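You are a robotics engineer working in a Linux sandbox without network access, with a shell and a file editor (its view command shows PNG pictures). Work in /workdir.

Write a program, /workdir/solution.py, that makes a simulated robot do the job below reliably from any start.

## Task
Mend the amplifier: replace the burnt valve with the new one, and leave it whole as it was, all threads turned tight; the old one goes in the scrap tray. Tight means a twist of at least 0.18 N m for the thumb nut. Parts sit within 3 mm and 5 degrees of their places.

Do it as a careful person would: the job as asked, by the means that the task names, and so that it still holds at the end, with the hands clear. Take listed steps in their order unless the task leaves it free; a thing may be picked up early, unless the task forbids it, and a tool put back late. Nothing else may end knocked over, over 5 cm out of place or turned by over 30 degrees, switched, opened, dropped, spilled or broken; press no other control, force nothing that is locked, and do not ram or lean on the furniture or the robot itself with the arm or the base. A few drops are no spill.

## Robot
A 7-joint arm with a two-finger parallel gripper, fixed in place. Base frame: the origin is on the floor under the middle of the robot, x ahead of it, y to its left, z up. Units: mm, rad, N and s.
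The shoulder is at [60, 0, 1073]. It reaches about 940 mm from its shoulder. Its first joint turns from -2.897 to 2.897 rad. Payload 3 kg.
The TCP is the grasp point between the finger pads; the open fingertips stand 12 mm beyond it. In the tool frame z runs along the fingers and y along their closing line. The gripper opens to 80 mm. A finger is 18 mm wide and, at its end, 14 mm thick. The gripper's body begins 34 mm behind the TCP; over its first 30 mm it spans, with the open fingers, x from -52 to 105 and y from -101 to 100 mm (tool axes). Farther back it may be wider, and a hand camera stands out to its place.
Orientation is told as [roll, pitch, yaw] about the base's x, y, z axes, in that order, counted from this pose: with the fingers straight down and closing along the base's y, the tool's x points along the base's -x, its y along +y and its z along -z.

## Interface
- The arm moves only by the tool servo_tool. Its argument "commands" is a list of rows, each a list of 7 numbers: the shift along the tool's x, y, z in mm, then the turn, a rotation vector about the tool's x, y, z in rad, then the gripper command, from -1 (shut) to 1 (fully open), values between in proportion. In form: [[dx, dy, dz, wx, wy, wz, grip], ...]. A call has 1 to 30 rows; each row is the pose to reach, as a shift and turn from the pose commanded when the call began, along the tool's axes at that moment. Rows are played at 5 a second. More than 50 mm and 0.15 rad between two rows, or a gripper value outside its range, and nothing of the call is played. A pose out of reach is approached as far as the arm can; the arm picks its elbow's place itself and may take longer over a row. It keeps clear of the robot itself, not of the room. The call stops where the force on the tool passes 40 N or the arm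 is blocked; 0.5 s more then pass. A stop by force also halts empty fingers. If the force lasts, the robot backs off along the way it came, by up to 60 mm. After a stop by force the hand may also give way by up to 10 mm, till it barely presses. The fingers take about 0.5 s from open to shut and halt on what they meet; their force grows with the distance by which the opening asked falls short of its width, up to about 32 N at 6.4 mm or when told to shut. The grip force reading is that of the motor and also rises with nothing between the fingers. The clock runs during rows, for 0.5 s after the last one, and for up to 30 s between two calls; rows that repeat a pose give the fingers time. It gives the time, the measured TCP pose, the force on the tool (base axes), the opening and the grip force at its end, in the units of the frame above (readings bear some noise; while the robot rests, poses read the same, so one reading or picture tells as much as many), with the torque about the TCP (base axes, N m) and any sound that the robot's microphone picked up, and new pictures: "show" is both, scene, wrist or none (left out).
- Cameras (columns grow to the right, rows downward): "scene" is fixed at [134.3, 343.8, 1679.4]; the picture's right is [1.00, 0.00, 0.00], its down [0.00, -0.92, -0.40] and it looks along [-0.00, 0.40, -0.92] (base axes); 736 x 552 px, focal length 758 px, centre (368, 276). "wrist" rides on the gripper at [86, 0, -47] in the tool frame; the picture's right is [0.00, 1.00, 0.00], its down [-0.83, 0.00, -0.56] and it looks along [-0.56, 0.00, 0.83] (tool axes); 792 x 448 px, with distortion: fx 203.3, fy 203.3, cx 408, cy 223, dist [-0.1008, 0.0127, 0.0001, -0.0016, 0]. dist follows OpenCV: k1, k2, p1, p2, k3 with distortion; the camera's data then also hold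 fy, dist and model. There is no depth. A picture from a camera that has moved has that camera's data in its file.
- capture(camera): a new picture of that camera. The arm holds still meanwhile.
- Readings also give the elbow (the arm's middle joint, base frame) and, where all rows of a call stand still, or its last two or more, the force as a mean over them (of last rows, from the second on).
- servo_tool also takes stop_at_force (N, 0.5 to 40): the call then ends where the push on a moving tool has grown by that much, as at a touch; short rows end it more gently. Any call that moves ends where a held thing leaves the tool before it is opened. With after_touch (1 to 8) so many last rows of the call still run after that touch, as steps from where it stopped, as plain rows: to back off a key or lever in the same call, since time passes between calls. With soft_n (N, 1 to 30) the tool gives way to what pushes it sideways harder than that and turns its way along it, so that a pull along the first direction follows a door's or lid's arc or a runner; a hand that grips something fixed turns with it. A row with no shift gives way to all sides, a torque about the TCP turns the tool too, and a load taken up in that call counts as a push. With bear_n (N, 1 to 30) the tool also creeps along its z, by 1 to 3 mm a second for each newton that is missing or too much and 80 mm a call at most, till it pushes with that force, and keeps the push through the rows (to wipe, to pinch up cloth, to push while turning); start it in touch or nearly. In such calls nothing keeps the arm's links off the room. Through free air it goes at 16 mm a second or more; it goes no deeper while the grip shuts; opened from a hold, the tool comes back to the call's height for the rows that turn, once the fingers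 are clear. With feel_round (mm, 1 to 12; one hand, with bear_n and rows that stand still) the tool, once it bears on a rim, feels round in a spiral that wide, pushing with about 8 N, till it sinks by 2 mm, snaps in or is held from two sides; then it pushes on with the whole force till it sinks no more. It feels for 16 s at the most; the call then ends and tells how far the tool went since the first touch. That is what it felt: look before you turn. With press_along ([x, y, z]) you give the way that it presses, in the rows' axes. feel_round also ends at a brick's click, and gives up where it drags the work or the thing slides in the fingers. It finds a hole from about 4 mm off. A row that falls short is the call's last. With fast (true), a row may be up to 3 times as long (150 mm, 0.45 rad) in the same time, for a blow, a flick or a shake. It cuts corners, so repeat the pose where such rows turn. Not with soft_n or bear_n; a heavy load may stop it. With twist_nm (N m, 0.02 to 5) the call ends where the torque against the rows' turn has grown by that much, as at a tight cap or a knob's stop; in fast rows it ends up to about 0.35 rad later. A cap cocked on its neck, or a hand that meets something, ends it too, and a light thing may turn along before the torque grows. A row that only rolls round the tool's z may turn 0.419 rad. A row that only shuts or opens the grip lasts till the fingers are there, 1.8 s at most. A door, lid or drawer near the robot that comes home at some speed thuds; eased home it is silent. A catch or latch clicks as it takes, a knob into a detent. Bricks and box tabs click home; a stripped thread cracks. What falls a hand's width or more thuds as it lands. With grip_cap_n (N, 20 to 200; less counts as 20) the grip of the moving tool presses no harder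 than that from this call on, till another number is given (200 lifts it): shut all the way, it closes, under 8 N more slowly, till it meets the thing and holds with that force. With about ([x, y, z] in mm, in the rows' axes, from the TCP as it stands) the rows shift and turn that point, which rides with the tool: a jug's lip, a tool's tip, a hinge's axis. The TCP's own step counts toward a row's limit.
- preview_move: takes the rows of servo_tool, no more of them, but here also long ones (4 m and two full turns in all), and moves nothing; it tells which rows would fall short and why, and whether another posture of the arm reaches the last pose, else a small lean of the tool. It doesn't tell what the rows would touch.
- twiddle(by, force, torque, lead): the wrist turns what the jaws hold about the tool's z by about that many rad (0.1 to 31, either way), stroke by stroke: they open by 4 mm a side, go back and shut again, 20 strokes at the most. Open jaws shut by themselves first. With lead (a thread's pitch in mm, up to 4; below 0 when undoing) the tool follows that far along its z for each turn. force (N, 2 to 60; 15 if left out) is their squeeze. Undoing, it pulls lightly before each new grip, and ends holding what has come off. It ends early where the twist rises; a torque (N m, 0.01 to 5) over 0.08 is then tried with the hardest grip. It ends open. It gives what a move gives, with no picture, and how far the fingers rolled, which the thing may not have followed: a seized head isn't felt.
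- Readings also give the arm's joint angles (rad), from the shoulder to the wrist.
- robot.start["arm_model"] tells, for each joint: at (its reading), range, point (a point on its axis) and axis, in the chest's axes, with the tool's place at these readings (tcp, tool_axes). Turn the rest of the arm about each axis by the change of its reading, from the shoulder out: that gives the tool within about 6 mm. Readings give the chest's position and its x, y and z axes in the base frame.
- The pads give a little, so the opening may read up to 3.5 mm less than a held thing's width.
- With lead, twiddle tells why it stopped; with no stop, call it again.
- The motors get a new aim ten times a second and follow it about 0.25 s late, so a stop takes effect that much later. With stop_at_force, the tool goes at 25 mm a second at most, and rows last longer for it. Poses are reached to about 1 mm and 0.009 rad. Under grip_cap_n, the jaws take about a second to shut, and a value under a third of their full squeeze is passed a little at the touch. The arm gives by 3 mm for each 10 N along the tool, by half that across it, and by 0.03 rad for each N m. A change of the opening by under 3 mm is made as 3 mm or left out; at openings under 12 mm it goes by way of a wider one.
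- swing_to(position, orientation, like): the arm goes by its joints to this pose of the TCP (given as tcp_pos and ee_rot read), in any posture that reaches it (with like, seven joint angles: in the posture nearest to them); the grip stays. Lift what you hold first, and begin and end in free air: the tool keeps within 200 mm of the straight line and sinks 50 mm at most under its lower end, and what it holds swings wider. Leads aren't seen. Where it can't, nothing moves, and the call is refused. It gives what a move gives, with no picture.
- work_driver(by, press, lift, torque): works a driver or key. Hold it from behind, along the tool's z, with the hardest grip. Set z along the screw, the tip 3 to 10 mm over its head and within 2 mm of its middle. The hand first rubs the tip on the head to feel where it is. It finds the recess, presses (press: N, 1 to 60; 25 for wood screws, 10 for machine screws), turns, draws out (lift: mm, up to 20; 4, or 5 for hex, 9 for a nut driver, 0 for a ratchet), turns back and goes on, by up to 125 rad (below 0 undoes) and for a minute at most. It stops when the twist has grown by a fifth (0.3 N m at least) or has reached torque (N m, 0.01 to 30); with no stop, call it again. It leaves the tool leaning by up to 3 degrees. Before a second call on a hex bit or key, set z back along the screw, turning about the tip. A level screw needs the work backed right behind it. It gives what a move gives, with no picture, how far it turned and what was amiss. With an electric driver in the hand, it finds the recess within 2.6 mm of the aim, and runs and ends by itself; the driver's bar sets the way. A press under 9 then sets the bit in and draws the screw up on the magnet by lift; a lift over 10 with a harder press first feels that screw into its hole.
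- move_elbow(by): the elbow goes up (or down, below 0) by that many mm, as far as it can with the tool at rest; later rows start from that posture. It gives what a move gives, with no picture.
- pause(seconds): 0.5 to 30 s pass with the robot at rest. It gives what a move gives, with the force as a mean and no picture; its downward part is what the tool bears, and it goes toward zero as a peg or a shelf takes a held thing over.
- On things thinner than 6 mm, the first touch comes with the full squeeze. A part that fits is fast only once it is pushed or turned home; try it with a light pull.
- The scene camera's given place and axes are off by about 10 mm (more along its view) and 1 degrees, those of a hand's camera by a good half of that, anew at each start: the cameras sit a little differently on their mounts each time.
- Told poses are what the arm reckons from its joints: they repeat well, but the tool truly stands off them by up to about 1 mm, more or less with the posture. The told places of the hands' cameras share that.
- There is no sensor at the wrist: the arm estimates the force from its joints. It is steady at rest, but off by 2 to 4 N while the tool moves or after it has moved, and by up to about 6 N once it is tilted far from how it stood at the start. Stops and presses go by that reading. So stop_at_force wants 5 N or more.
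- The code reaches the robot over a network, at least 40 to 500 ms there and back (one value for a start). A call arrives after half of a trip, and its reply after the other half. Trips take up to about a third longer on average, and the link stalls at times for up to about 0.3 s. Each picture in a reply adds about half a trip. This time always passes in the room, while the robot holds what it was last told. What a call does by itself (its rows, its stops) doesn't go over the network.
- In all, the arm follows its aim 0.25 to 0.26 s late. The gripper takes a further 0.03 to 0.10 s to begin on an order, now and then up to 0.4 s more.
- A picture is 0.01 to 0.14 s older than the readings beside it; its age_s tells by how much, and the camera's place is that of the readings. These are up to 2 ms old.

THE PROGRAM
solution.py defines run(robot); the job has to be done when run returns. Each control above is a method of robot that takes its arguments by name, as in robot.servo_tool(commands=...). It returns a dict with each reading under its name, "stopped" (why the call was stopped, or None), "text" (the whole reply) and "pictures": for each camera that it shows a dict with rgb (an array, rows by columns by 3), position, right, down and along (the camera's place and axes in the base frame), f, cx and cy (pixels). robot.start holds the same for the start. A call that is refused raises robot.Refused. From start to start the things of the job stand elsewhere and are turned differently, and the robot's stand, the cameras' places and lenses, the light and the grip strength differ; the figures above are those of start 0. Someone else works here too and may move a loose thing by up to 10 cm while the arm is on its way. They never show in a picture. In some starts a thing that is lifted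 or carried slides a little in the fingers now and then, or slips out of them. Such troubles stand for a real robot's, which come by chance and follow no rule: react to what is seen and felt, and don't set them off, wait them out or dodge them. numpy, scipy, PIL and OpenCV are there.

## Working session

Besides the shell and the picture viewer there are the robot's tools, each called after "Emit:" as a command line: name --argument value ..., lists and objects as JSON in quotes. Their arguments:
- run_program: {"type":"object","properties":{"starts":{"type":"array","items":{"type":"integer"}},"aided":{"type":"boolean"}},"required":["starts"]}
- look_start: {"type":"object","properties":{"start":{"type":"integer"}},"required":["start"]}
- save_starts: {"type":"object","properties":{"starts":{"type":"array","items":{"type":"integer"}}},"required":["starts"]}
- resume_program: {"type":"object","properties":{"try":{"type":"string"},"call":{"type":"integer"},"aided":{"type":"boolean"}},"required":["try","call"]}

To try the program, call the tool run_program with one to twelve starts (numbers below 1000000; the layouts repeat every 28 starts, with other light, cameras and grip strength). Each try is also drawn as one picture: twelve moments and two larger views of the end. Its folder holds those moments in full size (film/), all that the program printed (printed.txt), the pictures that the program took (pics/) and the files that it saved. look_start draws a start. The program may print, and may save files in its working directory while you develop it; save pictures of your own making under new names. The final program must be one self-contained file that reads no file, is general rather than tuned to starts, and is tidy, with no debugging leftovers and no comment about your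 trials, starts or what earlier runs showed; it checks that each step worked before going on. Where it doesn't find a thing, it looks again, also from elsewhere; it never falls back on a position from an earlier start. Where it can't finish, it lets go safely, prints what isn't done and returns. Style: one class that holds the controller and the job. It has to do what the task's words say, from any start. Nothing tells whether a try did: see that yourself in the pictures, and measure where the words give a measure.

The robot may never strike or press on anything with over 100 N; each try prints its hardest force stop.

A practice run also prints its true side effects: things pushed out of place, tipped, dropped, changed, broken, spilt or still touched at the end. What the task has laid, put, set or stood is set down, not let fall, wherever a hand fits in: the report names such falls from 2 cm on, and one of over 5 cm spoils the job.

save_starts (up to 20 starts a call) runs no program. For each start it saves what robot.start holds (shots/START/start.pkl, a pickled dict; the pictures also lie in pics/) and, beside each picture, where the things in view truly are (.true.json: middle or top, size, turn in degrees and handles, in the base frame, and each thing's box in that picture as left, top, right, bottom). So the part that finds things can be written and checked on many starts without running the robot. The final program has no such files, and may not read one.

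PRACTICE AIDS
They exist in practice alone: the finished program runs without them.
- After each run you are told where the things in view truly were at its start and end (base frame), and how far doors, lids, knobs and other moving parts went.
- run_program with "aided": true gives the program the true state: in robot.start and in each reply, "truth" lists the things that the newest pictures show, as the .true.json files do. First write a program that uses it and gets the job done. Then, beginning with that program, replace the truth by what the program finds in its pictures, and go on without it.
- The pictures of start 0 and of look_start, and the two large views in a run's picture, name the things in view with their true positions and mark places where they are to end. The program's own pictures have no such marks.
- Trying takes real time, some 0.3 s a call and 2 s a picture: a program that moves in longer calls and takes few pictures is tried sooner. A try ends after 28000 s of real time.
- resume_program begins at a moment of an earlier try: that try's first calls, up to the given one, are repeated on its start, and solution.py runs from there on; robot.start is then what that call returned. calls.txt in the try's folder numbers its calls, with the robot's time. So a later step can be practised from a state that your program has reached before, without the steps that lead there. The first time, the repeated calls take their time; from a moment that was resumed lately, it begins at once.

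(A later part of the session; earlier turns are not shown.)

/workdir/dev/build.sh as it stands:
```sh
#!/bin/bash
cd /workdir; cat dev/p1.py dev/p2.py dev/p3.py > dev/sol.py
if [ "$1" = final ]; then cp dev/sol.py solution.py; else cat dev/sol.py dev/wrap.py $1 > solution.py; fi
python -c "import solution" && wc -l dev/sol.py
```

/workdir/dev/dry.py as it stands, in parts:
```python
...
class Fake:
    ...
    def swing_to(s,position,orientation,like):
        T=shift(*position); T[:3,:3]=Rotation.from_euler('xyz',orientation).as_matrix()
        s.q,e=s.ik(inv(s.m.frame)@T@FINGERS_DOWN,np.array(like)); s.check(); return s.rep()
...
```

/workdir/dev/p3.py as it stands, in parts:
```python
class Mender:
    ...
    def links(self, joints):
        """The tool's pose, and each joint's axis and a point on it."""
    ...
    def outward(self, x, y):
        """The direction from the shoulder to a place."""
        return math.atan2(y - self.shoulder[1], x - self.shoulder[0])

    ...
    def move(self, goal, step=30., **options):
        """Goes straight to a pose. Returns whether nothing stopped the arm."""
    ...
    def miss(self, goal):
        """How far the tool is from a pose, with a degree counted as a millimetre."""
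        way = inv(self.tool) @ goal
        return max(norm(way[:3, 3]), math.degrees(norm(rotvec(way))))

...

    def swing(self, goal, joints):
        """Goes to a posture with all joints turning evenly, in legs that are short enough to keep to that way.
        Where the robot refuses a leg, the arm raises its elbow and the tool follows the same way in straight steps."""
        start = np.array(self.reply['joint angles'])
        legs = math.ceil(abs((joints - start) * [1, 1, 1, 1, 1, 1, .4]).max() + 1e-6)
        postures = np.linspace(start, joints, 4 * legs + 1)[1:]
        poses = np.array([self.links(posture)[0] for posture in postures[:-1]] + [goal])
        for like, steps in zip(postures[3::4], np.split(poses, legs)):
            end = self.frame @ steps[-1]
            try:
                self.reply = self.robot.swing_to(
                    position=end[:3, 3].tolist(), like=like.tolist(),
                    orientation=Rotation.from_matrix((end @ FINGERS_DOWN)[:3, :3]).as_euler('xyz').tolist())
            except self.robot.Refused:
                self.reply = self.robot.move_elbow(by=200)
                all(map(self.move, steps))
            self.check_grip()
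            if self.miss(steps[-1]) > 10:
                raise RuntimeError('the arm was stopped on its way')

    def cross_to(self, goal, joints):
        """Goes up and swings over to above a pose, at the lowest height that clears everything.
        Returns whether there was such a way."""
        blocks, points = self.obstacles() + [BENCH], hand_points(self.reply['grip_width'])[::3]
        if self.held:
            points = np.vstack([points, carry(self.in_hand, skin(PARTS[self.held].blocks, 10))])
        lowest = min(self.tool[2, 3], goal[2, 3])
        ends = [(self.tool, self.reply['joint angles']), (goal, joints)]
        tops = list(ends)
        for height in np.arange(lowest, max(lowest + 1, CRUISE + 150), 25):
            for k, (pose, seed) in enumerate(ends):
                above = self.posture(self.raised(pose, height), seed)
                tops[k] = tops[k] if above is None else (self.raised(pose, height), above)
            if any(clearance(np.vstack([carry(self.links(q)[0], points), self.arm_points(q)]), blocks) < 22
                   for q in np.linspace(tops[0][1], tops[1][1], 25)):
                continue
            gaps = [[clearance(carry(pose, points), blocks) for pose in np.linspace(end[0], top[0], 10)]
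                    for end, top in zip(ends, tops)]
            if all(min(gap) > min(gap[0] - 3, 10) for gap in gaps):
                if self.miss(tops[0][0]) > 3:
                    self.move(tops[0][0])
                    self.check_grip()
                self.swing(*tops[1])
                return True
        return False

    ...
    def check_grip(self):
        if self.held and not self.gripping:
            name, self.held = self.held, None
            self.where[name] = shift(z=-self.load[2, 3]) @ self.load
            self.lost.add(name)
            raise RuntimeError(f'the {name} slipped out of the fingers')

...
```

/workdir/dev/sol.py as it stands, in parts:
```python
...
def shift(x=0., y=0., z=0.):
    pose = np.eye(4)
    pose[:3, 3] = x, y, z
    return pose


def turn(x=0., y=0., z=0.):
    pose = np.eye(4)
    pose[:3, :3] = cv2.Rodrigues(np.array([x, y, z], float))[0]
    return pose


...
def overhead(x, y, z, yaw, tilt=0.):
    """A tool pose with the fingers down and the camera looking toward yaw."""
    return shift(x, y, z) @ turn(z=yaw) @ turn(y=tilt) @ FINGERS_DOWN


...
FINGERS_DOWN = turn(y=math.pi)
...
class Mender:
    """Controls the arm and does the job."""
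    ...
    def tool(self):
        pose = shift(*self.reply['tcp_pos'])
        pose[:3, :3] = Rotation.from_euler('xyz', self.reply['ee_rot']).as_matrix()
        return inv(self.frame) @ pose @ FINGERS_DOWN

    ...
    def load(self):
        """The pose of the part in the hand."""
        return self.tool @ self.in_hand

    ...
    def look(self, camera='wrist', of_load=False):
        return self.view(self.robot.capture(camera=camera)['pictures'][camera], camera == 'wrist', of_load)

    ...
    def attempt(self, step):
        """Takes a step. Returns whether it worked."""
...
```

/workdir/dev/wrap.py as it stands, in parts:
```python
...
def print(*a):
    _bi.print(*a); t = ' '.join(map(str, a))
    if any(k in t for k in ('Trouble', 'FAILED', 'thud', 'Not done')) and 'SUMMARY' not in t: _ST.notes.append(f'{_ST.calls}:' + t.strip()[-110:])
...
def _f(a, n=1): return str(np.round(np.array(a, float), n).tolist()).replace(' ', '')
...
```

```bash
cd /workdir; cat > /tmp/extra.py <<'E'
def run(robot):
    m = Mender(robot)
    for n in ('move_elbow', 'servo_tool', 'swing_to'):
        def f(n=n, **kw):
            r = getattr(robot, n)(**kw); print(n, kw if n != 'servo_tool' else _f(kw['commands'][-1], 2), '->', r['tcp_pos'], r['ee_rot'], r['joint angles'], r['elbow'], r['stopped'], r['text'][:160].replace('\n', '|')); return r
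        setattr(m.robot, n, f)
    print(robot.start['joint angles'], robot.start['arm_model']['range'])
    m.attempt(m.find_amplifier)
E
dev/build.sh /tmp/extra.py
```

```text
1492 dev/sol.py
```

Emit:
run_program --starts '[56]' --aided true

```text
start 56: the program ran to its end; ended at 12 s after 8 calls; force stops 0; side effects: none; picture: runs/044_start56/film.png
truly, at the start (base frame, mm): valve cage middle [40.0, 706.0, 844.0], turned 0.0 degrees; rectifier middle [4.0, 706.0, 828.0], turned 0.0 degrees; new valve middle [121.0, 600.0, 755.0], turned -27.0 degrees; thumb nut middle [40.0, 706.0, 898.0], turned 0.0 degrees; burnt valve middle [76.0, 706.0, 833.0], turned 0.0 degrees; scrap top [295.0, 753.0, 744.0], turned 0.0 degrees
truly, at the end (base frame, mm): valve cage middle [40.0, 706.0, 844.0], turned 0.0 degrees; rectifier middle [4.0, 706.0, 828.0], turned 0.0 degrees; new valve middle [121.0, 600.0, 755.0], turned -27.0 degrees; thumb nut middle [40.0, 706.0, 898.0], turned 0.0 degrees; burnt valve middle [76.0, 706.0, 833.0], turned 0.0 degrees; scrap top [295.0, 753.0, 744.0], turned 0.0 degrees
[0.988, -0.702, 0.831, 2.155, 0.499, 1.51, 1.651] [[-2.86234, 2.86234], [-1.72788, 1.72788], [-2.86234, 2.86234], [0.10472, 3.03687], [-2.86234, 2.86234], [-0.57596, 3.12414], [-3.64774, 2.07694]]
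0 t0 > find_amplifier []
move_elbow {'by': 200} -> [-157.8, 369.8, 1192.8] [0.002, 0.002, 0.0] [1.031, -0.672, 0.806, 2.159, 0.469, 1.492, 1.677] [-68.9, -100.0, 1355.9] None time: 6.0|tcp_pos: [-157.8, 369.8, 1192.8]|ee_rot: [0.002, 0.002, 0.0]|force: [-0.4, -1.0, 1.8]|moment: [0.0, -0.01, 0.04]|grip_width: 80.0|grasp_force: 0.1|joi
servo_tool [-38.95,60.29,-35.26,-0.07,0.1,-0.43,1.0] -> [-119.0, 430.7, 1228.6] [0.092, 0.089, 0.434] [-0.038, -1.431, 0.798, 1.927, 1.244, 2.239, 0.621] [-242.0, 70.1, 1173.9] None time: 9.1|tcp_pos: [-119.0, 430.7, 1228.6]|ee_rot: [0.092, 0.089, 0.434]|force: [0.1, 1.0, -0.3]|moment: [-0.11, -0.14, -0.01]|grip_width: 80.0|grasp_force: 0.0
servo_tool [-79.14,44.82,14.35,-0.03,0.03,-0.38,1.0] -> [-105.8, 449.1, 1223.7] [0.105, 0.089, 0.525] [-0.119, -1.449, 0.803, 1.904, 1.297, 2.264, 0.501] [-236.9, 94.9, 1168.0] None time: 10.1|tcp_pos: [-105.8, 449.1, 1223.7]|ee_rot: [0.105, 0.089, 0.525]|force: [1.0, 0.0, 1.6]|moment: [0.06, -0.04, -0.06]|grip_width: 80.0|grasp_force: 0.2|
servo_tool [-148.47,61.24,70.24,0.01,0.01,-0.65,1.0] -> [-104.2, 450.5, 1222.7] [0.11, 0.082, 0.536] [-0.119, -1.452, 0.805, 1.909, 1.299, 2.255, 0.49] [-238.0, 94.9, 1166.9] None time: 11.0|tcp_pos: [-104.2, 450.5, 1222.7]|ee_rot: [0.11, 0.082, 0.536]|force: [1.1, -1.1, 2.2]|moment: [0.1, -0.11, -0.05]|grip_width: 80.0|grasp_force: 0.0|j
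servo_tool [-223.87,76.53,160.73,0.14,-0.02,-1.03,1.0] -> [-102.5, 453.1, 1220.6] [0.11, 0.084, 0.545] [-0.122, -1.45, 0.812, 1.908, 1.3, 2.25, 0.48] [-237.0, 97.1, 1168.1] None time: 11.8|tcp_pos: [-102.5, 453.1, 1220.6]|ee_rot: [0.11, 0.084, 0.545]|force: [-0.1, -0.2, 0.1]|moment: [0.04, -0.15, -0.04]|grip_width: 80.0|grasp_force: 0.1
Trouble: the arm was stopped on its way.
```

View /workdir/runs/044_start56/film.png

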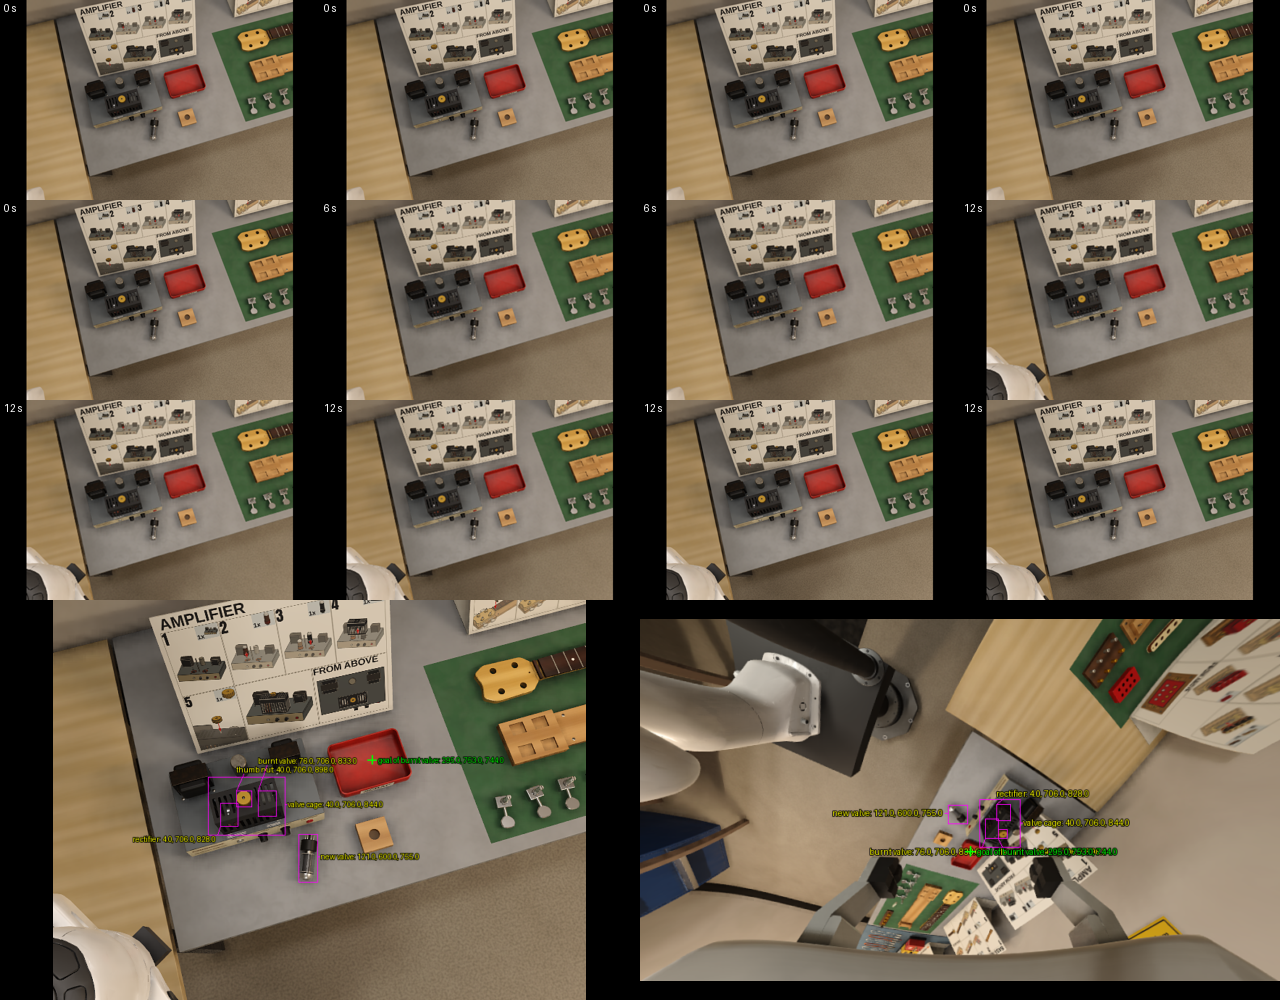

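```bash
cd /workdir; python - <<'E'
import pickle,glob,numpy as np
for k in sorted(map(int,[g.split('/')[1] for g in glob.glob('shots/*')])):
    s=pickle.load(open(f'shots/{k}/start.pkl','rb')); print(k,s['tcp_pos'],s['joint angles'],s['elbow'],s['chest position'])
E
```

```text
0 [276.3, 437.7, 1083.9] [1.108, -0.185, 0.003, 2.246, 0.0, 1.082, 1.112] [70.0, 21.0, 1399.0] [-0.0, 0.0, 1073.0]
1 [162.1, 419.2, 1144.8] [1.293, -0.4, 0.033, 2.295, 0.014, 1.246, 1.319] [44.9, -43.9, 1396.1] [-0.1, -0.2, 1072.9]
2 [342.4, 300.4, 1156.5] [0.778, -0.464, 0.033, 2.32, 0.014, 1.285, 0.803] [10.1, -46.1, 1393.1] [0.0, -0.1, 1073.0]
3 [26.0, 428.0, 1105.0] [1.033, -0.457, 0.553, 2.377, 0.255, 1.173, 1.438] [-16.0, -43.1, 1388.1] [-0.1, 0.1, 1073.0]
4 [508.0, 0.1, 1176.5] [0.002, -0.354, -0.002, 2.175, 0.0, 1.321, 0.0] [27.8, 0.1, 1398.0] [0.1, 0.0, 1072.9]
5 [453.7, 72.8, 1118.2] [0.152, -0.487, 0.026, 2.436, 0.014, 1.192, 0.173] [-13.9, -8.8, 1391.1] [-0.1, 0.2, 1073.2]
6 [318.8, 460.1, 1089.0] [1.026, -0.072, 0.031, 2.107, 0.003, 1.107, 1.058] [89.0, 51.9, 1394.1] [0.1, 0.1, 1073.1]
7 [195.6, 464.1, 1189.6] [1.26, -0.248, 0.023, 2.037, 0.005, 1.351, 1.283] [59.0, 2.9, 1400.1] [-0.1, -0.1, 1073.0]
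8 [362.9, 415.5, 1151.6] [0.937, -0.147, 0.003, 2.03, 0.0, 1.258, 0.941] [81.0, 28.9, 1398.0] [0.2, 0.1, 1073.0]
9 [503.0, 53.8, 1145.6] [0.108, -0.354, 0.01, 2.251, 0.005, 1.244, 0.119] [28.0, -2.9, 1398.1] [0.1, 0.0, 1072.7]
10 [141.9, 529.6, 1161.2] [1.358, -0.084, 0.056, 1.934, 0.005, 1.29, 1.414] [67.0, 55.0, 1394.8] [0.1, -0.1, 1073.1]
11 [448.5, 293.1, 1103.2] [0.634, -0.204, 0.012, 2.215, 0.003, 1.133, 0.646] [73.1, 11.0, 1399.1] [0.0, 0.3, 1073.1]
12 [352.2, -333.2, 1152.6] [0.054, -0.527, -0.756, 2.229, -0.363, 1.33, -0.539] [-43.9, -62.1, 1376.0] [0.2, -0.1, 1072.9]
13 [195.0, 454.3, 1188.1] [1.251, -0.276, 0.026, 2.07, 0.009, 1.347, 1.276] [55.8, -6.0, 1400.0] [0.0, -0.1, 1073.2]
14 [437.3, 225.9, 1131.9] [0.518, -0.368, 0.019, 2.3, 0.007, 1.21, 0.532] [27.0, -16.9, 1398.2] [0.1, -0.1, 1073.1]
15 [8.3, 484.7, 1112.5] [0.806, -0.309, 0.799, 2.19, 0.237, 1.182, 1.487] [-10.9, 11.1, 1392.3] [0.1, 0.1, 1072.9]
16 [-193.2, 362.2, 1157.7] [1.15, -0.604, 0.836, 2.215, 0.442, 1.377, 1.801] [-50.0, -96.9, 1365.1] [-0.0, 0.1, 1073.0]
17 [306.3, -375.6, 1115.7] [-0.03, -0.513, -0.836, 2.288, -0.396, 1.243, -0.665] [-49.0, -58.1, 1374.9] [0.1, 0.0, 1073.0]
18 [243.3, 343.7, 1191.8] [1.3, -0.548, -0.173, 2.29, -0.091, 1.393, 1.168] [48.1, -96.0, 1385.0] [0.1, -0.0, 1072.9]
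19 [425.6, 293.3, 1112.0] [0.648, -0.267, 0.026, 2.255, 0.009, 1.152, 0.67] [56.1, 0.2, 1400.1] [0.0, -0.1, 1073.0]
20 [397.2, 312.2, 1125.4] [0.726, -0.304, 0.017, 2.257, 0.007, 1.187, 0.742] [47.0, -9.0, 1399.0] [-0.0, 0.1, 1073.1]
21 [166.3, 487.1, 1123.2] [1.339, -0.183, 0.016, 2.142, 0.003, 1.183, 1.354] [64.0, 23.1, 1399.0] [0.2, 0.0, 1072.9]
22 [373.9, -15.8, 1147.9] [0.072, -0.794, -0.094, 2.569, -0.066, 1.365, 0.017] [-107.1, -19.9, 1352.9] [-0.1, 0.0, 1073.1]
23 [504.1, -68.9, 1168.3] [-0.127, -0.349, -0.024, 2.19, -0.009, 1.302, -0.147] [29.0, 2.0, 1397.9] [0.2, -0.2, 1072.9]
24 [59.9, 503.1, 1122.3] [1.115, -0.185, 0.429, 2.128, 0.082, 1.185, 1.504] [35.8, 28.9, 1397.0] [0.0, 0.0, 1073.1]
25 [-172.6, 510.1, 1178.8] [1.929, -0.009, 0.07, 1.799, 0.002, 1.349, 1.998] [27.0, 72.9, 1390.0] [-0.1, -0.0, 1073.1]
26 [224.5, -358.7, 1187.0] [-1.091, -0.522, -0.04, 2.29, -0.019, 1.375, -1.122] [17.2, 75.0, 1387.9] [-0.1, 0.2, 1072.9]
27 [329.3, 286.0, 1131.0] [0.902, -0.518, -0.075, 2.428, -0.04, 1.23, 0.852] [12.0, -71.0, 1387.8] [-0.2, 0.1, 1072.8]
```

```bash
cd /workdir; cat > /tmp/extra.py <<'E'
def run(robot):
    m = Mender(robot); print({k: v for k, v in robot.start['pictures']['scene'].items() if k != 'rgb'}); print(robot.start['text'][-600:])
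    ax = m.tool[:3, :3].T
    for d in ((100,0,0),(-100,0,0),(0,100,0),(0,-100,0),(0,0,100),(0,0,-100),(0,200,-100),(190,270,-140),(300,100,-100)):
        r = robot.preview_move(commands=[[*map(float, ax @ d), 0, 0, 0, 1]]); print(d, r['text'][:330].replace('\n', '|'))
E
dev/build.sh /tmp/extra.py; python - <<'E'
import pickle,glob,numpy as np,json
for k in range(28):
    s=pickle.load(open(f'shots/{k}/start.pkl','rb')); print(k,s['pictures']['scene']['position'],np.round(s['pictures']['scene']['along'],2))
E
```

```text
1492 dev/sol.py
0 [ 134.3  343.8 1679.4] [-0.    0.4  -0.92]
1 [-250.7  695.7 1535.2] [ 0.62 -0.25 -0.75]
2 [ 141.2  224.8 2090.8] [ 0.03  0.34 -0.94]
3 [  84.6  396.2 1718.6] [ 0.31  0.16 -0.94]
4 [ 321.2  269.3 1705.2] [ 0.23 -0.24 -0.94]
5 [ 114.7  333.  2058.9] [ 0.29  0.02 -0.96]
6 [ 325.8   79.2 1700.6] [ 0.16  0.26 -0.95]
7 [  -9.6  510.5 1713.1] [ 0.21  0.08 -0.98]
8 [  39.2  301.6 1692.5] [ 0.12  0.31 -0.94]
9 [ 305.4  -22.  1712. ] [ 0.15 -0.21 -0.97]
10 [ 192.5   92.  2045.2] [ 0.06  0.39 -0.92]
11 [ 128.9  424.4 1743.1] [ 0.14  0.2  -0.97]
12 [ 461.5  -34.7 1738.6] [ 0.01 -0.22 -0.97]
13 [ -91.5  711.9 1697.3] [ 0.32 -0.1  -0.94]
14 [ 445.6  863.3 1461.6] [ 0.21 -0.74 -0.64]
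15 [  82.4  265.5 1715.7] [ 0.13  0.26 -0.96]
16 [ 629.4  367.1 1640.1] [-0.56  0.3  -0.77]
17 [ 203.9 -353.3 1782.6] [ 0.04 -0.23 -0.97]
18 [ 282.8  226.5 1767.6] [ 0.31 -0.05 -0.95]
19 [-250.9  528.2 1605.9] [ 0.59  0.04 -0.81]
20 [ 266.   413.4 1717.7] [ 0.19  0.13 -0.97]
21 [ 404.6  304.5 1713.4] [-0.01  0.31 -0.95]
22 [ 347.3  345.3 1695.7] [ 0.17 -0.21 -0.96]
23 [ 326.8   91.4 1756. ] [ 0.24  0.27 -0.93]
24 [  39.   445.3 1719.5] [ 0.44 -0.08 -0.9 ]
25 [ -67.7  462.9 1781.7] [ 0.34  0.12 -0.93]
26 [ 570.9   92.  2052.9] [ 0.01 -0.3  -0.95]
27 [  37.5  498.9 1719.1] [ 0.24  0.01 -0.97]
```

Emit:
run_program --starts '[56]' --aided true

```text
start 56: the program ran to its end; ended at 1 s after 9 calls; force stops 0; side effects: none; picture: runs/045_start56/film.png
truly, at the start (base frame, mm): valve cage middle [40.0, 706.0, 844.0], turned 0.0 degrees; rectifier middle [4.0, 706.0, 828.0], turned 0.0 degrees; new valve middle [121.0, 600.0, 755.0], turned -27.0 degrees; thumb nut middle [40.0, 706.0, 898.0], turned 0.0 degrees; burnt valve middle [76.0, 706.0, 833.0], turned 0.0 degrees; scrap top [295.0, 753.0, 744.0], turned 0.0 degrees
truly, at the end (base frame, mm): valve cage middle [40.0, 706.0, 844.0], turned 0.0 degrees; rectifier middle [4.0, 706.0, 828.0], turned 0.0 degrees; new valve middle [121.0, 600.0, 755.0], turned -27.0 degrees; thumb nut middle [40.0, 706.0, 898.0], turned 0.0 degrees; burnt valve middle [76.0, 706.0, 833.0], turned 0.0 degrees; scrap top [295.0, 753.0, 744.0], turned 0.0 degrees
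{'position': array([  79.5,  412. , 1806. ]), 'right': array([ 0.9576, -0.288 ,  0.    ]), 'down': array([-0.277 , -0.9209, -0.2741]), 'along': array([ 0.079 ,  0.2625, -0.9617]), 'f': 758.3, 'cx': 368.0, 'cy': 276.0, 'age_s': 0.101}
time: 0.0
tcp_pos: [-157.9, 369.9, 1192.9]
ee_rot: [0.002, 0.002, 0.0]
force: [0.0, 0.0, 0.0]
moment: [0.0, 0.0, 0.0]
grip_width: 80.0
grasp_force: 0.0
joint angles: [0.988, -0.702, 0.831, 2.155, 0.499, 1.51, 1.651]
elbow: [-80.0, -101.1, 1350.1]
chest position: [0.2, 0.0, 1073.0]
chest axes: [[1.0, 0.0, 0.0], [0.0, 1.0, 0.0], [0.0, 0.0, 1.0]]
(100, 0, 0) would fall short: row 1 (row 1: the arm would meet the robot's body; short by 11.0 mm and 0.0 rad; no clear posture reaches the last pose from here; it does with the tool turned by [-0.262, 0.0, 0.0] rad about the base axes)
(-100, 0, 0) every row is in reach
(0, 100, 0) every row is in reach
(0, -100, 0) would fall short: row 1 (row 1: the arm would meet the robot's body; short by 67.0 mm and 0.0 rad; no clear posture reaches the last pose from here; it does with the tool turned by [-0.524, 0.0, 0.0] rad about the base axes)
(0, 0, 100) would fall short: row 1 (row 1: the arm would meet the robot's body; short by 33.0 mm and 0.0 rad; no clear posture reaches the last pose from here; it does with the tool turned by [0.0, -0.524, 0.0] rad about the base axes)
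(0, 0, -100) every row is in reach
(0, 200, -100) would fall short: row 1 (row 1: the arm would meet the robot's body; short by 22.0 mm and 0.0 rad; another posture of the arm reaches the last pose)
(190, 270, -140) would fall short: row 1 (row 1: the arm would meet the robot's body; short by 154.0 mm and 0.0 rad; another posture of the arm reaches the last pose)
(300, 100, -100) would fall short: row 1 (row 1: the arm would meet the robot's body; short by 237.0 mm and 0.0 rad; another posture of the arm reaches the last pose)
```

```bash
cd /workdir; cat runs/045_start56/printed.txt | cut -c1-500
```

```text
{'position': array([  79.5,  412. , 1806. ]), 'right': array([ 0.9576, -0.288 ,  0.    ]), 'down': array([-0.277 , -0.9209, -0.2741]), 'along': array([ 0.079 ,  0.2625, -0.9617]), 'f': 758.3, 'cx': 368.0, 'cy': 276.0, 'age_s': 0.101}
time: 0.0
tcp_pos: [-157.9, 369.9, 1192.9]
ee_rot: [0.002, 0.002, 0.0]
force: [0.0, 0.0, 0.0]
moment: [0.0, 0.0, 0.0]
grip_width: 80.0
grasp_force: 0.0
joint angles: [0.988, -0.702, 0.831, 2.155, 0.499, 1.51, 1.651]
elbow: [-80.0, -101.1, 1350.1]
chest position: [0.2, 0.0, 1073.0]
chest axes: [[1.0, 0.0, 0.0], [0.0, 1.0, 0.0], [0.0, 0.0, 1.0]]
(100, 0, 0) would fall short: row 1 (row 1: the arm would meet the robot's body; short by 11.0 mm and 0.0 rad; no clear posture reaches the last pose from here; it does with the tool turned by [-0.262, 0.0, 0.0] rad about the base axes)
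(-100, 0, 0) every row is in reach
(0, 100, 0) every row is in reach
(0, -100, 0) would fall short: row 1 (row 1: the arm would meet the robot's body; short by 67.0 mm and 0.0 rad; no clear posture reaches the last pose from here; it does with the tool turned by [-0.524, 0.0, 0.0] rad about the base axes)
(0, 0, 100) would fall short: row 1 (row 1: the arm would meet the robot's body; short by 33.0 mm and 0.0 rad; no clear posture reaches the last pose from here; it does with the tool turned by [0.0, -0.524, 0.0] rad about the base axes)
(0, 0, -100) every row is in reach
(0, 200, -100) would fall short: row 1 (row 1: the arm would meet the robot's body; short by 22.0 mm and 0.0 rad; another posture of the arm reaches the last pose)
(190, 270, -140) would fall short: row 1 (row 1: the arm would meet the robot's body; short by 154.0 mm and 0.0 rad; another posture of the arm reaches the last pose)
(300, 100, -100) would fall short: row 1 (row 1: the arm would meet the robot's body; short by 237.0 mm and 0.0 rad; another posture of the arm reaches the last pose)
```

```bash
cd /workdir; python - <<'E'
import cv2,numpy as np,glob
ims=[cv2.imread(f) for f in ['runs/044_start56/pics/000_wrist.png','shots/16/pics/000_wrist.png','shots/0/pics/000_wrist.png','shots/12/pics/000_wrist.png']]
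ims=[cv2.resize((255*(i/255)**.6).astype(np.uint8),(792,448)) for i in ims]
cv2.imwrite('v/a.png',np.vstack([np.hstack(ims[:2]),np.hstack(ims[2:])]))
E
ls runs/044_start56/film runs/044_start56/pics
```

```text
runs/044_start56/film:
00_0s.png
01_0s.png
02_0s.png
03_0s.png
04_0s.png
05_6s.png
06_6s.png
07_12s.png
08_12s.png
09_12s.png
10_12s.png
11_12s.png

runs/044_start56/pics:
000_scene.json
000_scene.png
000_wrist.json
000_wrist.png
001_scene.json
001_scene.png
002_wrist.json
002_wrist.png
```

View /workdir/v/a.png

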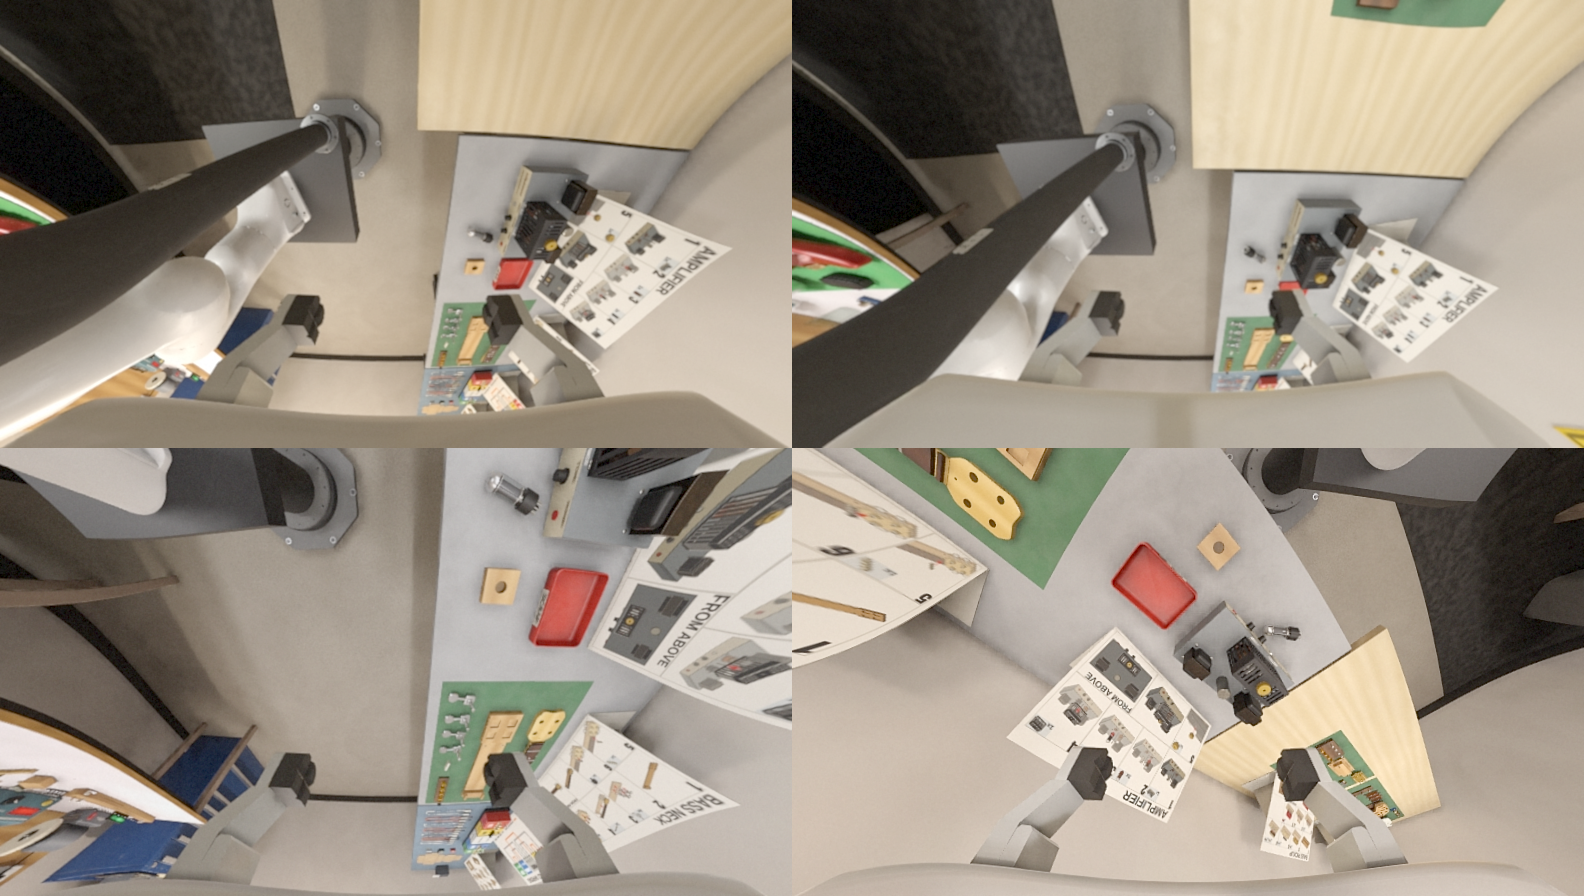

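```bash
cd /workdir; cat > /tmp/t.py <<'E'
import json,numpy as np,cv2
def ray(f,px):
    c=json.load(open(f)); K=np.array([[c['f'],0,c['cx']],[0,c.get('fy',c['f']),c['cy']],[0,0,1.]]); 
    s=cv2.imread(f.replace('.json','.png')).shape
    px=np.array(px,float)*[s[1]/792,s[0]/448]
    n=cv2.undistortPoints(px.reshape(1,1,2),K,np.array(c['dist'])).ravel()
    return np.array(c['position']),n[0]*np.array(c['right'])+n[1]*np.array(c['down'])+np.array(c['along'])
for f,pts in (('runs/044_start56/pics/000_wrist.json',[(320,135),(204,126),(357,240),(338,116),(345,135)]),('shots/16/pics/000_wrist.json',[(323,152),(206,144),(362,253),(346,131),(350,140)])):
    for p in pts:
        o,d=ray(f,p); print(p,np.round(o+d*(740-o[2])/d[2]),np.round(o+d*(0-o[2])/d[2]))
E
python /tmp/t.py; head -c 600 runs/044_start56/pics/000_wrist.json; python -c "
import pickle;print(pickle.load(open('/workdir/shots/16/start.pkl','rb'))['arm_model'])"
```

```text
(320, 135) [-157.  165.  740.] [ -27. -141.    0.]
(204, 126) [-195. -131.  740.] [-123. -876.    0.]
(357, 240) [159. 211. 740.] [758. -25.   0.]
(338, 116) [-197.  215.  740.] [-127.  -17.    0.]
(345, 135) [-155.  225.  740.] [-23.   8.   0.]
(323, 152) [-161.  168.  740.] [  29. -140.    0.]
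(206, 144) [-195. -122.  740.] [ -58. -893.    0.]
(362, 253) [147. 220. 740.] [829.  -6.   0.]
(346, 131) [-205.  229.  740.] [-85.  16.   0.]
(350, 140) [-186.  235.  740.] [-35.  32.   0.]
{"position": [-244.7, 370.9, 1239.6], "right": [-0.0023, 1.0, 0.0018], "down": [0.8277, 0.0009, 0.5613], "along": [0.5612, 0.0028, -0.8277], "f": 203.3, "cx": 408.0, "cy": 223.0, "fy": 203.3, "dist": [-0.1008, 0.0127, 0.0001, -0.0016, 0], "model": "radial", "age_s": 0.05}{'at': [1.15017, -0.60319, 0.83619, 2.215, 0.44174, 1.37776, 1.80083], 'range': [[-2.86234, 2.86234], [-1.72788, 1.72788], [-2.86234, 2.86234], [0.10472, 3.03687], [-2.86234, 2.86234], [-0.57596, 3.12414], [-3.64774, 2.07694]], 'point': [[60.0, 0.0, 0.0], [60.0, 0.0, 0.0], [-13.2, -163.6, 260.2], [-50.5, -97.1, 291.6], [-173.5, 275.9, 291.6], [-173.5, 275.9, 291.6], [-193.4, 361.8, 184.7]], 'axis': [[0.0, 0.0, 1.0], [-0.9128, 0.4083, 0.0], [-0.2316, -0.5178, 0.8236], [-0.8614, -0.2842, -0.421], [-0.2223, 0.9562, -0.1906], [-0.974, -0.2268, -0.0014], [0.0011, 0.0016, -1.0]], 'slides': [False, False, False, False, False, False, False], 'tcp': [-193.3, 362.0, 84.7], 'tool_axes': [[-1.0, 0.0013, -0.0011], [0.0013, 1.0, 0.0016], [0.0011, 0.0016, -1.0]]}
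```

```bash
cd /workdir; python - <<'E'
s=open('dev/p3.py').read()
a=s.index("    def swing(self, goal, joints):"); b=s.index("    def cross_to(self")
s=s[:a]+'''    def swing_leg(self, goal, joints):
        """Goes to a posture by the joints. An arm folded over the robot's mast may be refused; it stretches then."""
        end = self.frame @ goal
        angles = Rotation.from_matrix((end @ FINGERS_DOWN)[:3, :3]).as_euler('xyz').tolist()
        for _ in range(4):
            try:
                self.reply = self.robot.swing_to(position=end[:3, 3].tolist(), orientation=angles, like=joints.tolist())
                break
            except self.robot.Refused:
                way = self.outward(*self.tool[:2, 3])
                self.move(shift(40 * math.cos(way), 40 * math.sin(way), 15) @ self.tool)
        self.check_grip()
        if self.miss(goal) > 10:
            raise RuntimeError('the arm was stopped on its way')

    def swing(self, goal, joints):
        """Goes to a posture with all joints turning evenly, in legs that are short enough to keep to that way."""
        start = np.array(self.reply['joint angles'])
        legs = math.ceil(abs((joints - start) * [1, 1, 1, 1, 1, 1, .4]).max() + 1e-6)
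        for posture in np.linspace(start, joints, legs + 1)[1:-1]:
            self.swing_leg(self.links(posture)[0], posture)
        self.swing_leg(goal, joints)

'''+s[b:]
open('dev/p3.py','w').write(s)
E
cat > /tmp/extra.py <<'E'
def run(robot):
    m = Mender(robot)
    for n in ('move_elbow', 'servo_tool', 'swing_to'):
        def f(n=n, **kw):
            r = getattr(robot, n)(**kw); print(n, kw if n != 'servo_tool' else _f(kw['commands'][-1], 2), '->', r['tcp_pos'], r['ee_rot'], r['joint angles'], r['elbow'], r['stopped']); return r
        setattr(m.robot, n, f)
    m.attempt(m.find_amplifier); print(' '*2000)
E
dev/build.sh /tmp/extra.py
```

```text
1495 dev/sol.py
```

Emit:
run_program --starts '[56]' --aided true

```text
start 56: the program ran to its end; ended at 11 s after 10 calls; force stops 0; side effects: none; picture: runs/046_start56/film.png
truly, at the start (base frame, mm): valve cage middle [40.0, 706.0, 844.0], turned 0.0 degrees; rectifier middle [4.0, 706.0, 828.0], turned 0.0 degrees; new valve middle [121.0, 600.0, 755.0], turned -27.0 degrees; thumb nut middle [40.0, 706.0, 898.0], turned 0.0 degrees; burnt valve middle [76.0, 706.0, 833.0], turned 0.0 degrees; scrap top [295.0, 753.0, 744.0], turned 0.0 degrees
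truly, at the end (base frame, mm): valve cage middle [40.0, 706.0, 844.0], turned 0.0 degrees; rectifier middle [4.0, 706.0, 828.0], turned 0.0 degrees; new valve middle [121.0, 600.0, 755.0], turned -27.0 degrees; thumb nut middle [40.0, 706.0, 898.0], turned 0.0 degrees; burnt valve middle [76.0, 706.0, 833.0], turned 0.0 degrees; scrap top [295.0, 753.0, 744.0], turned 0.0 degrees
2, 438.8, 1222.8] [0.0, 0.0, 0.002] [0.332, -0.993, 1.084, 1.791, 0.874, 1.836, 1.438] [-194.0, -9.9, 1277.9] None
servo_tool [20.23,34.51,-15.0,0.0,0.0,-0.0,1.0] -> [-218.3, 473.0, 1238.1] [0.0, 0.0, 0.002] [0.169, -0.988, 1.152, 1.602, 0.937, 1.899, 1.473] [-194.1, 33.0, 1275.3] None
servo_tool [20.23,34.51,-15.0,0.0,0.0,-0.0,1.0] -> [-238.5, 507.6, 1253.2] [0.0, 0.0, 0.0] [-0.033, -1.035, 1.176, 1.377, 1.068, 2.007, 1.508] [-192.9, 85.1, 1262.0] None
Trouble: the arm was stopped on its way.
```

```bash
cd /workdir; head -12 runs/046_start56/printed.txt | cut -c1-420; tail -4 runs/046_start56/printed.txt | cut -c1-200
```

```text
0 t0 > find_amplifier []
servo_tool [20.35,34.49,-14.89,0.0,0.0,0.0,1.0] -> [-177.7, 404.4, 1208.2] [0.0, 0.0, 0.0] [0.588, -0.873, 1.021, 1.976, 0.719, 1.688, 1.497] [-157.0, -60.0, 1309.2] None
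servo_tool [20.28,34.48,-15.0,0.0,-0.0,-0.0,1.0] -> [-198.2, 438.8, 1222.8] [0.0, 0.0, 0.002] [0.332, -0.993, 1.084, 1.791, 0.874, 1.836, 1.438] [-194.0, -9.9, 1277.9] None
servo_tool [20.23,34.51,-15.0,0.0,0.0,-0.0,1.0] -> [-218.3, 473.0, 1238.1] [0.0, 0.0, 0.002] [0.169, -0.988, 1.152, 1.602, 0.937, 1.899, 1.473] [-194.1, 33.0, 1275.3] None
servo_tool [20.23,34.51,-15.0,0.0,0.0,-0.0,1.0] -> [-238.5, 507.6, 1253.2] [0.0, 0.0, 0.0] [-0.033, -1.035, 1.176, 1.377, 1.068, 2.007, 1.508] [-192.9, 85.1, 1262.0] None
Trouble: the arm was stopped on its way.
                                                                                                                                                                                                                                                                                                                                                                                                                                    
servo_tool [20.23,34.51,-15.0,0.0,0.0,-0.0,1.0] -> [-218.3, 473.0, 1238.1] [0.0, 0.0, 0.002] [0.169, -0.988, 1.152, 1.602, 0.937, 1.899, 1.473] [-194.1, 33.0, 1275.3] None
servo_tool [20.23,34.51,-15.0,0.0,0.0,-0.0,1.0] -> [-238.5, 507.6, 1253.2] [0.0, 0.0, 0.0] [-0.033, -1.035, 1.176, 1.377, 1.068, 2.007, 1.508] [-192.9, 85.1, 1262.0] None
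Trouble: the arm was stopped on its way.
                                                                                                                                                                                                        
```

```bash
cd /workdir; cat > /tmp/extra.py <<'E'
def run(robot):
    m = Mender(robot)
    far = m.tool[0, 3] < 0
    p = np.array([-250, 560, 1200.]) if far else np.array([330, 480, 1200.])
    if far: m.move(shift(*p - m.tool[:3, 3]) @ m.tool); m.look()
    yaw = math.atan2(166 - p[1], -160 - p[0])
    for tilt in (0, -.6, -1.2):
        g = overhead(*p, yaw, tilt)
        m.move(g); print(m.miss(g), m.reply['joint angles'], m.reply['elbow']); m.look()
E
dev/build.sh /tmp/extra.py
```

```text
1495 dev/sol.py
```

Emit:
run_program --starts '[56,0]' --aided true

```text
start 56: the program ran to its end; ended at 6 s after 8 calls; force stops 0; side effects: none; picture: runs/047_start56/film.png
truly, at the start (base frame, mm): valve cage middle [40.0, 706.0, 844.0], turned 0.0 degrees; rectifier middle [4.0, 706.0, 828.0], turned 0.0 degrees; new valve middle [121.0, 600.0, 755.0], turned -27.0 degrees; thumb nut middle [40.0, 706.0, 898.0], turned 0.0 degrees; burnt valve middle [76.0, 706.0, 833.0], turned 0.0 degrees; scrap top [295.0, 753.0, 744.0], turned 0.0 degrees
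truly, at the end (base frame, mm): valve cage middle [40.0, 706.0, 844.0], turned 0.0 degrees; rectifier middle [4.0, 706.0, 828.0], turned 0.0 degrees; new valve middle [121.0, 600.0, 755.0], turned -27.0 degrees; thumb nut middle [40.0, 706.0, 898.0], turned 0.0 degrees; burnt valve middle [76.0, 706.0, 833.0], turned 0.0 degrees; scrap top [295.0, 753.0, 744.0], turned 0.0 degrees
74.72650860786918 [-0.007, -0.997, 1.318, 1.471, 1.005, 1.836, 1.552] [-194.0, 81.9, 1262.0]
81.36897950381 [-0.007, -0.997, 1.318, 1.471, 1.005, 1.836, 1.552] [-194.0, 81.9, 1262.0]
98.20811345007279 [-0.007, -0.997, 1.318, 1.471, 1.005, 1.836, 1.552] [-194.0, 81.9, 1262.0]

start 0: the program ran to its end; ended at 8 s after 6 calls; force stops 0; side effects: none; picture: runs/047_start0/film.png
truly, at the start (base frame, mm): valve cage middle [40.0, 706.0, 844.0], turned 0.0 degrees; rectifier middle [4.0, 706.0, 828.0], turned 0.0 degrees; new valve middle [122.0, 600.0, 755.0], turned -27.0 degrees; thumb nut middle [40.0, 706.0, 898.0], turned 0.0 degrees; burnt valve middle [76.0, 706.0, 833.0], turned 0.0 degrees; scrap top [295.0, 753.0, 744.0], turned 0.0 degrees; valve holder middle [260.0, 608.0, 749.0], turned 0.0 degrees; machine head middle [527.0, 579.0, 764.0], turned -8.0 degrees
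truly, at the end (base frame, mm): valve cage middle [40.0, 706.0, 844.0], turned 0.0 degrees; rectifier middle [4.0, 706.0, 828.0], turned 0.0 degrees; new valve middle [122.0, 600.0, 755.0], turned -27.0 degrees; thumb nut middle [40.0, 706.0, 898.0], turned 0.0 degrees; burnt valve middle [76.0, 706.0, 833.0], turned 0.0 degrees; valve holder middle [260.0, 608.0, 749.0], turned 0.0 degrees
66.96227179625531 [-0.415, -0.565, 1.246, 1.981, 0.546, 1.393, 2.07] [-42.9, 131.0, 1354.0]
74.39604462422953 [-0.414, -0.564, 1.244, 1.983, 0.545, 1.391, 2.07] [-42.9, 130.0, 1353.9]
92.38352268259622 [-0.431, -0.578, 1.255, 1.974, 0.552, 1.405, 2.072] [-45.0, 133.9, 1352.0]
```

```bash
cd /workdir; python - <<'E'
import cv2,numpy as np,glob
fs=sorted(glob.glob('runs/047_start56/pics/*wrist.png'))[-3:]+sorted(glob.glob('runs/047_start0/pics/*wrist.png'))[-3:]
ims=[cv2.resize((255*(cv2.imread(f)/255)**.6).astype(np.uint8),(660,373)) for f in fs]
cv2.imwrite('v/a.png',np.hstack([np.vstack(ims[:3]),np.vstack(ims[3:])]))
E
```

```text
(no output)
```

View /workdir/v/a.png

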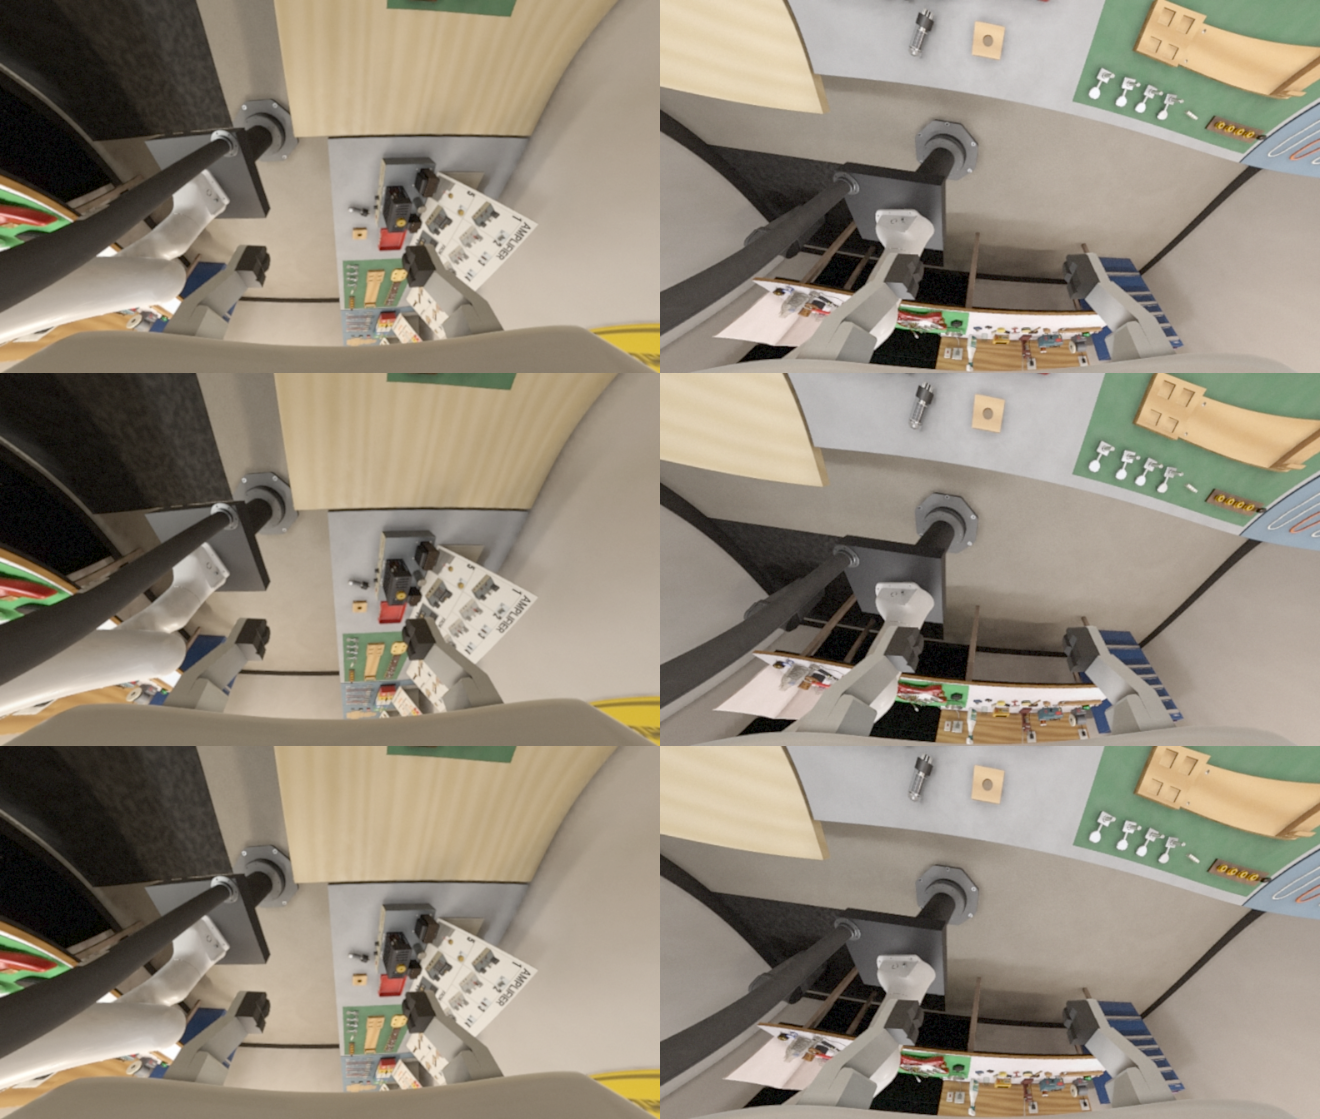

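```bash
cd /workdir; cat > /tmp/extra.py <<'E'
def run(robot):
    m = Mender(robot)
    for p in ((300, 450, 1350.), (420, 100, 1350.)):
      yaw = math.atan2(166 - p[1], -160 - p[0])
      for tilt, roll, dy in itertools.product((-1.1, -.8), (0, ), (0, .5, -.5, .9, -.9)):
        g = overhead(*p, yaw + dy, tilt) @ turn(z=roll); q = m.posture(g)
        if q is not None:
            try: m.swing(g, q)
            except Exception as e: print(e); continue
            print(p, tilt, dy, m.reply['joint angles']); m.look(); break
E
dev/build.sh /tmp/extra.py
```

```text
1495 dev/sol.py
```

Emit:
run_program --starts '[0]' --aided true

```text
start 0: the program ran to its end; ended at 10 s after 5 calls; force stops 0; side effects: none; picture: runs/048_start0/film.png
truly, at the start (base frame, mm): valve cage middle [40.0, 706.0, 844.0], turned 0.0 degrees; rectifier middle [4.0, 706.0, 828.0], turned 0.0 degrees; new valve middle [122.0, 600.0, 755.0], turned -27.0 degrees; thumb nut middle [40.0, 706.0, 898.0], turned 0.0 degrees; burnt valve middle [76.0, 706.0, 833.0], turned 0.0 degrees; scrap top [295.0, 753.0, 744.0], turned 0.0 degrees; valve holder middle [260.0, 608.0, 749.0], turned 0.0 degrees; machine head middle [527.0, 579.0, 764.0], turned -8.0 degrees
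truly, at the end (base frame, mm): valve cage middle [40.0, 706.0, 844.0], turned 0.0 degrees; rectifier middle [4.0, 706.0, 828.0], turned 0.0 degrees; new valve middle [122.0, 600.0, 755.0], turned -27.0 degrees; thumb nut middle [40.0, 706.0, 898.0], turned 0.0 degrees; burnt valve middle [76.0, 706.0, 833.0], turned 0.0 degrees; scrap top [295.0, 753.0, 744.0], turned 0.0 degrees
(300, 450, 1350.0) -1.1 -0.5 [0.716, 0.367, 0.031, 1.072, 0.991, 2.405, -1.92]
(420, 100, 1350.0) -1.1 0 [0.061, 0.185, 0.014, 1.227, 0.49, 2.784, -2.588]
```

```bash
cd /workdir; python - <<'E'
import cv2,numpy as np,glob
fs=sorted(glob.glob('runs/048_start0/pics/*wrist.png'))[1:]; print(fs)
ims=[(255*(cv2.imread(f)/255)**.6).astype(np.uint8) for f in fs]
cv2.imwrite('v/a.png',np.vstack(ims))
E
```

```text
['runs/048_start0/pics/004_wrist.png', 'runs/048_start0/pics/006_wrist.png']
```

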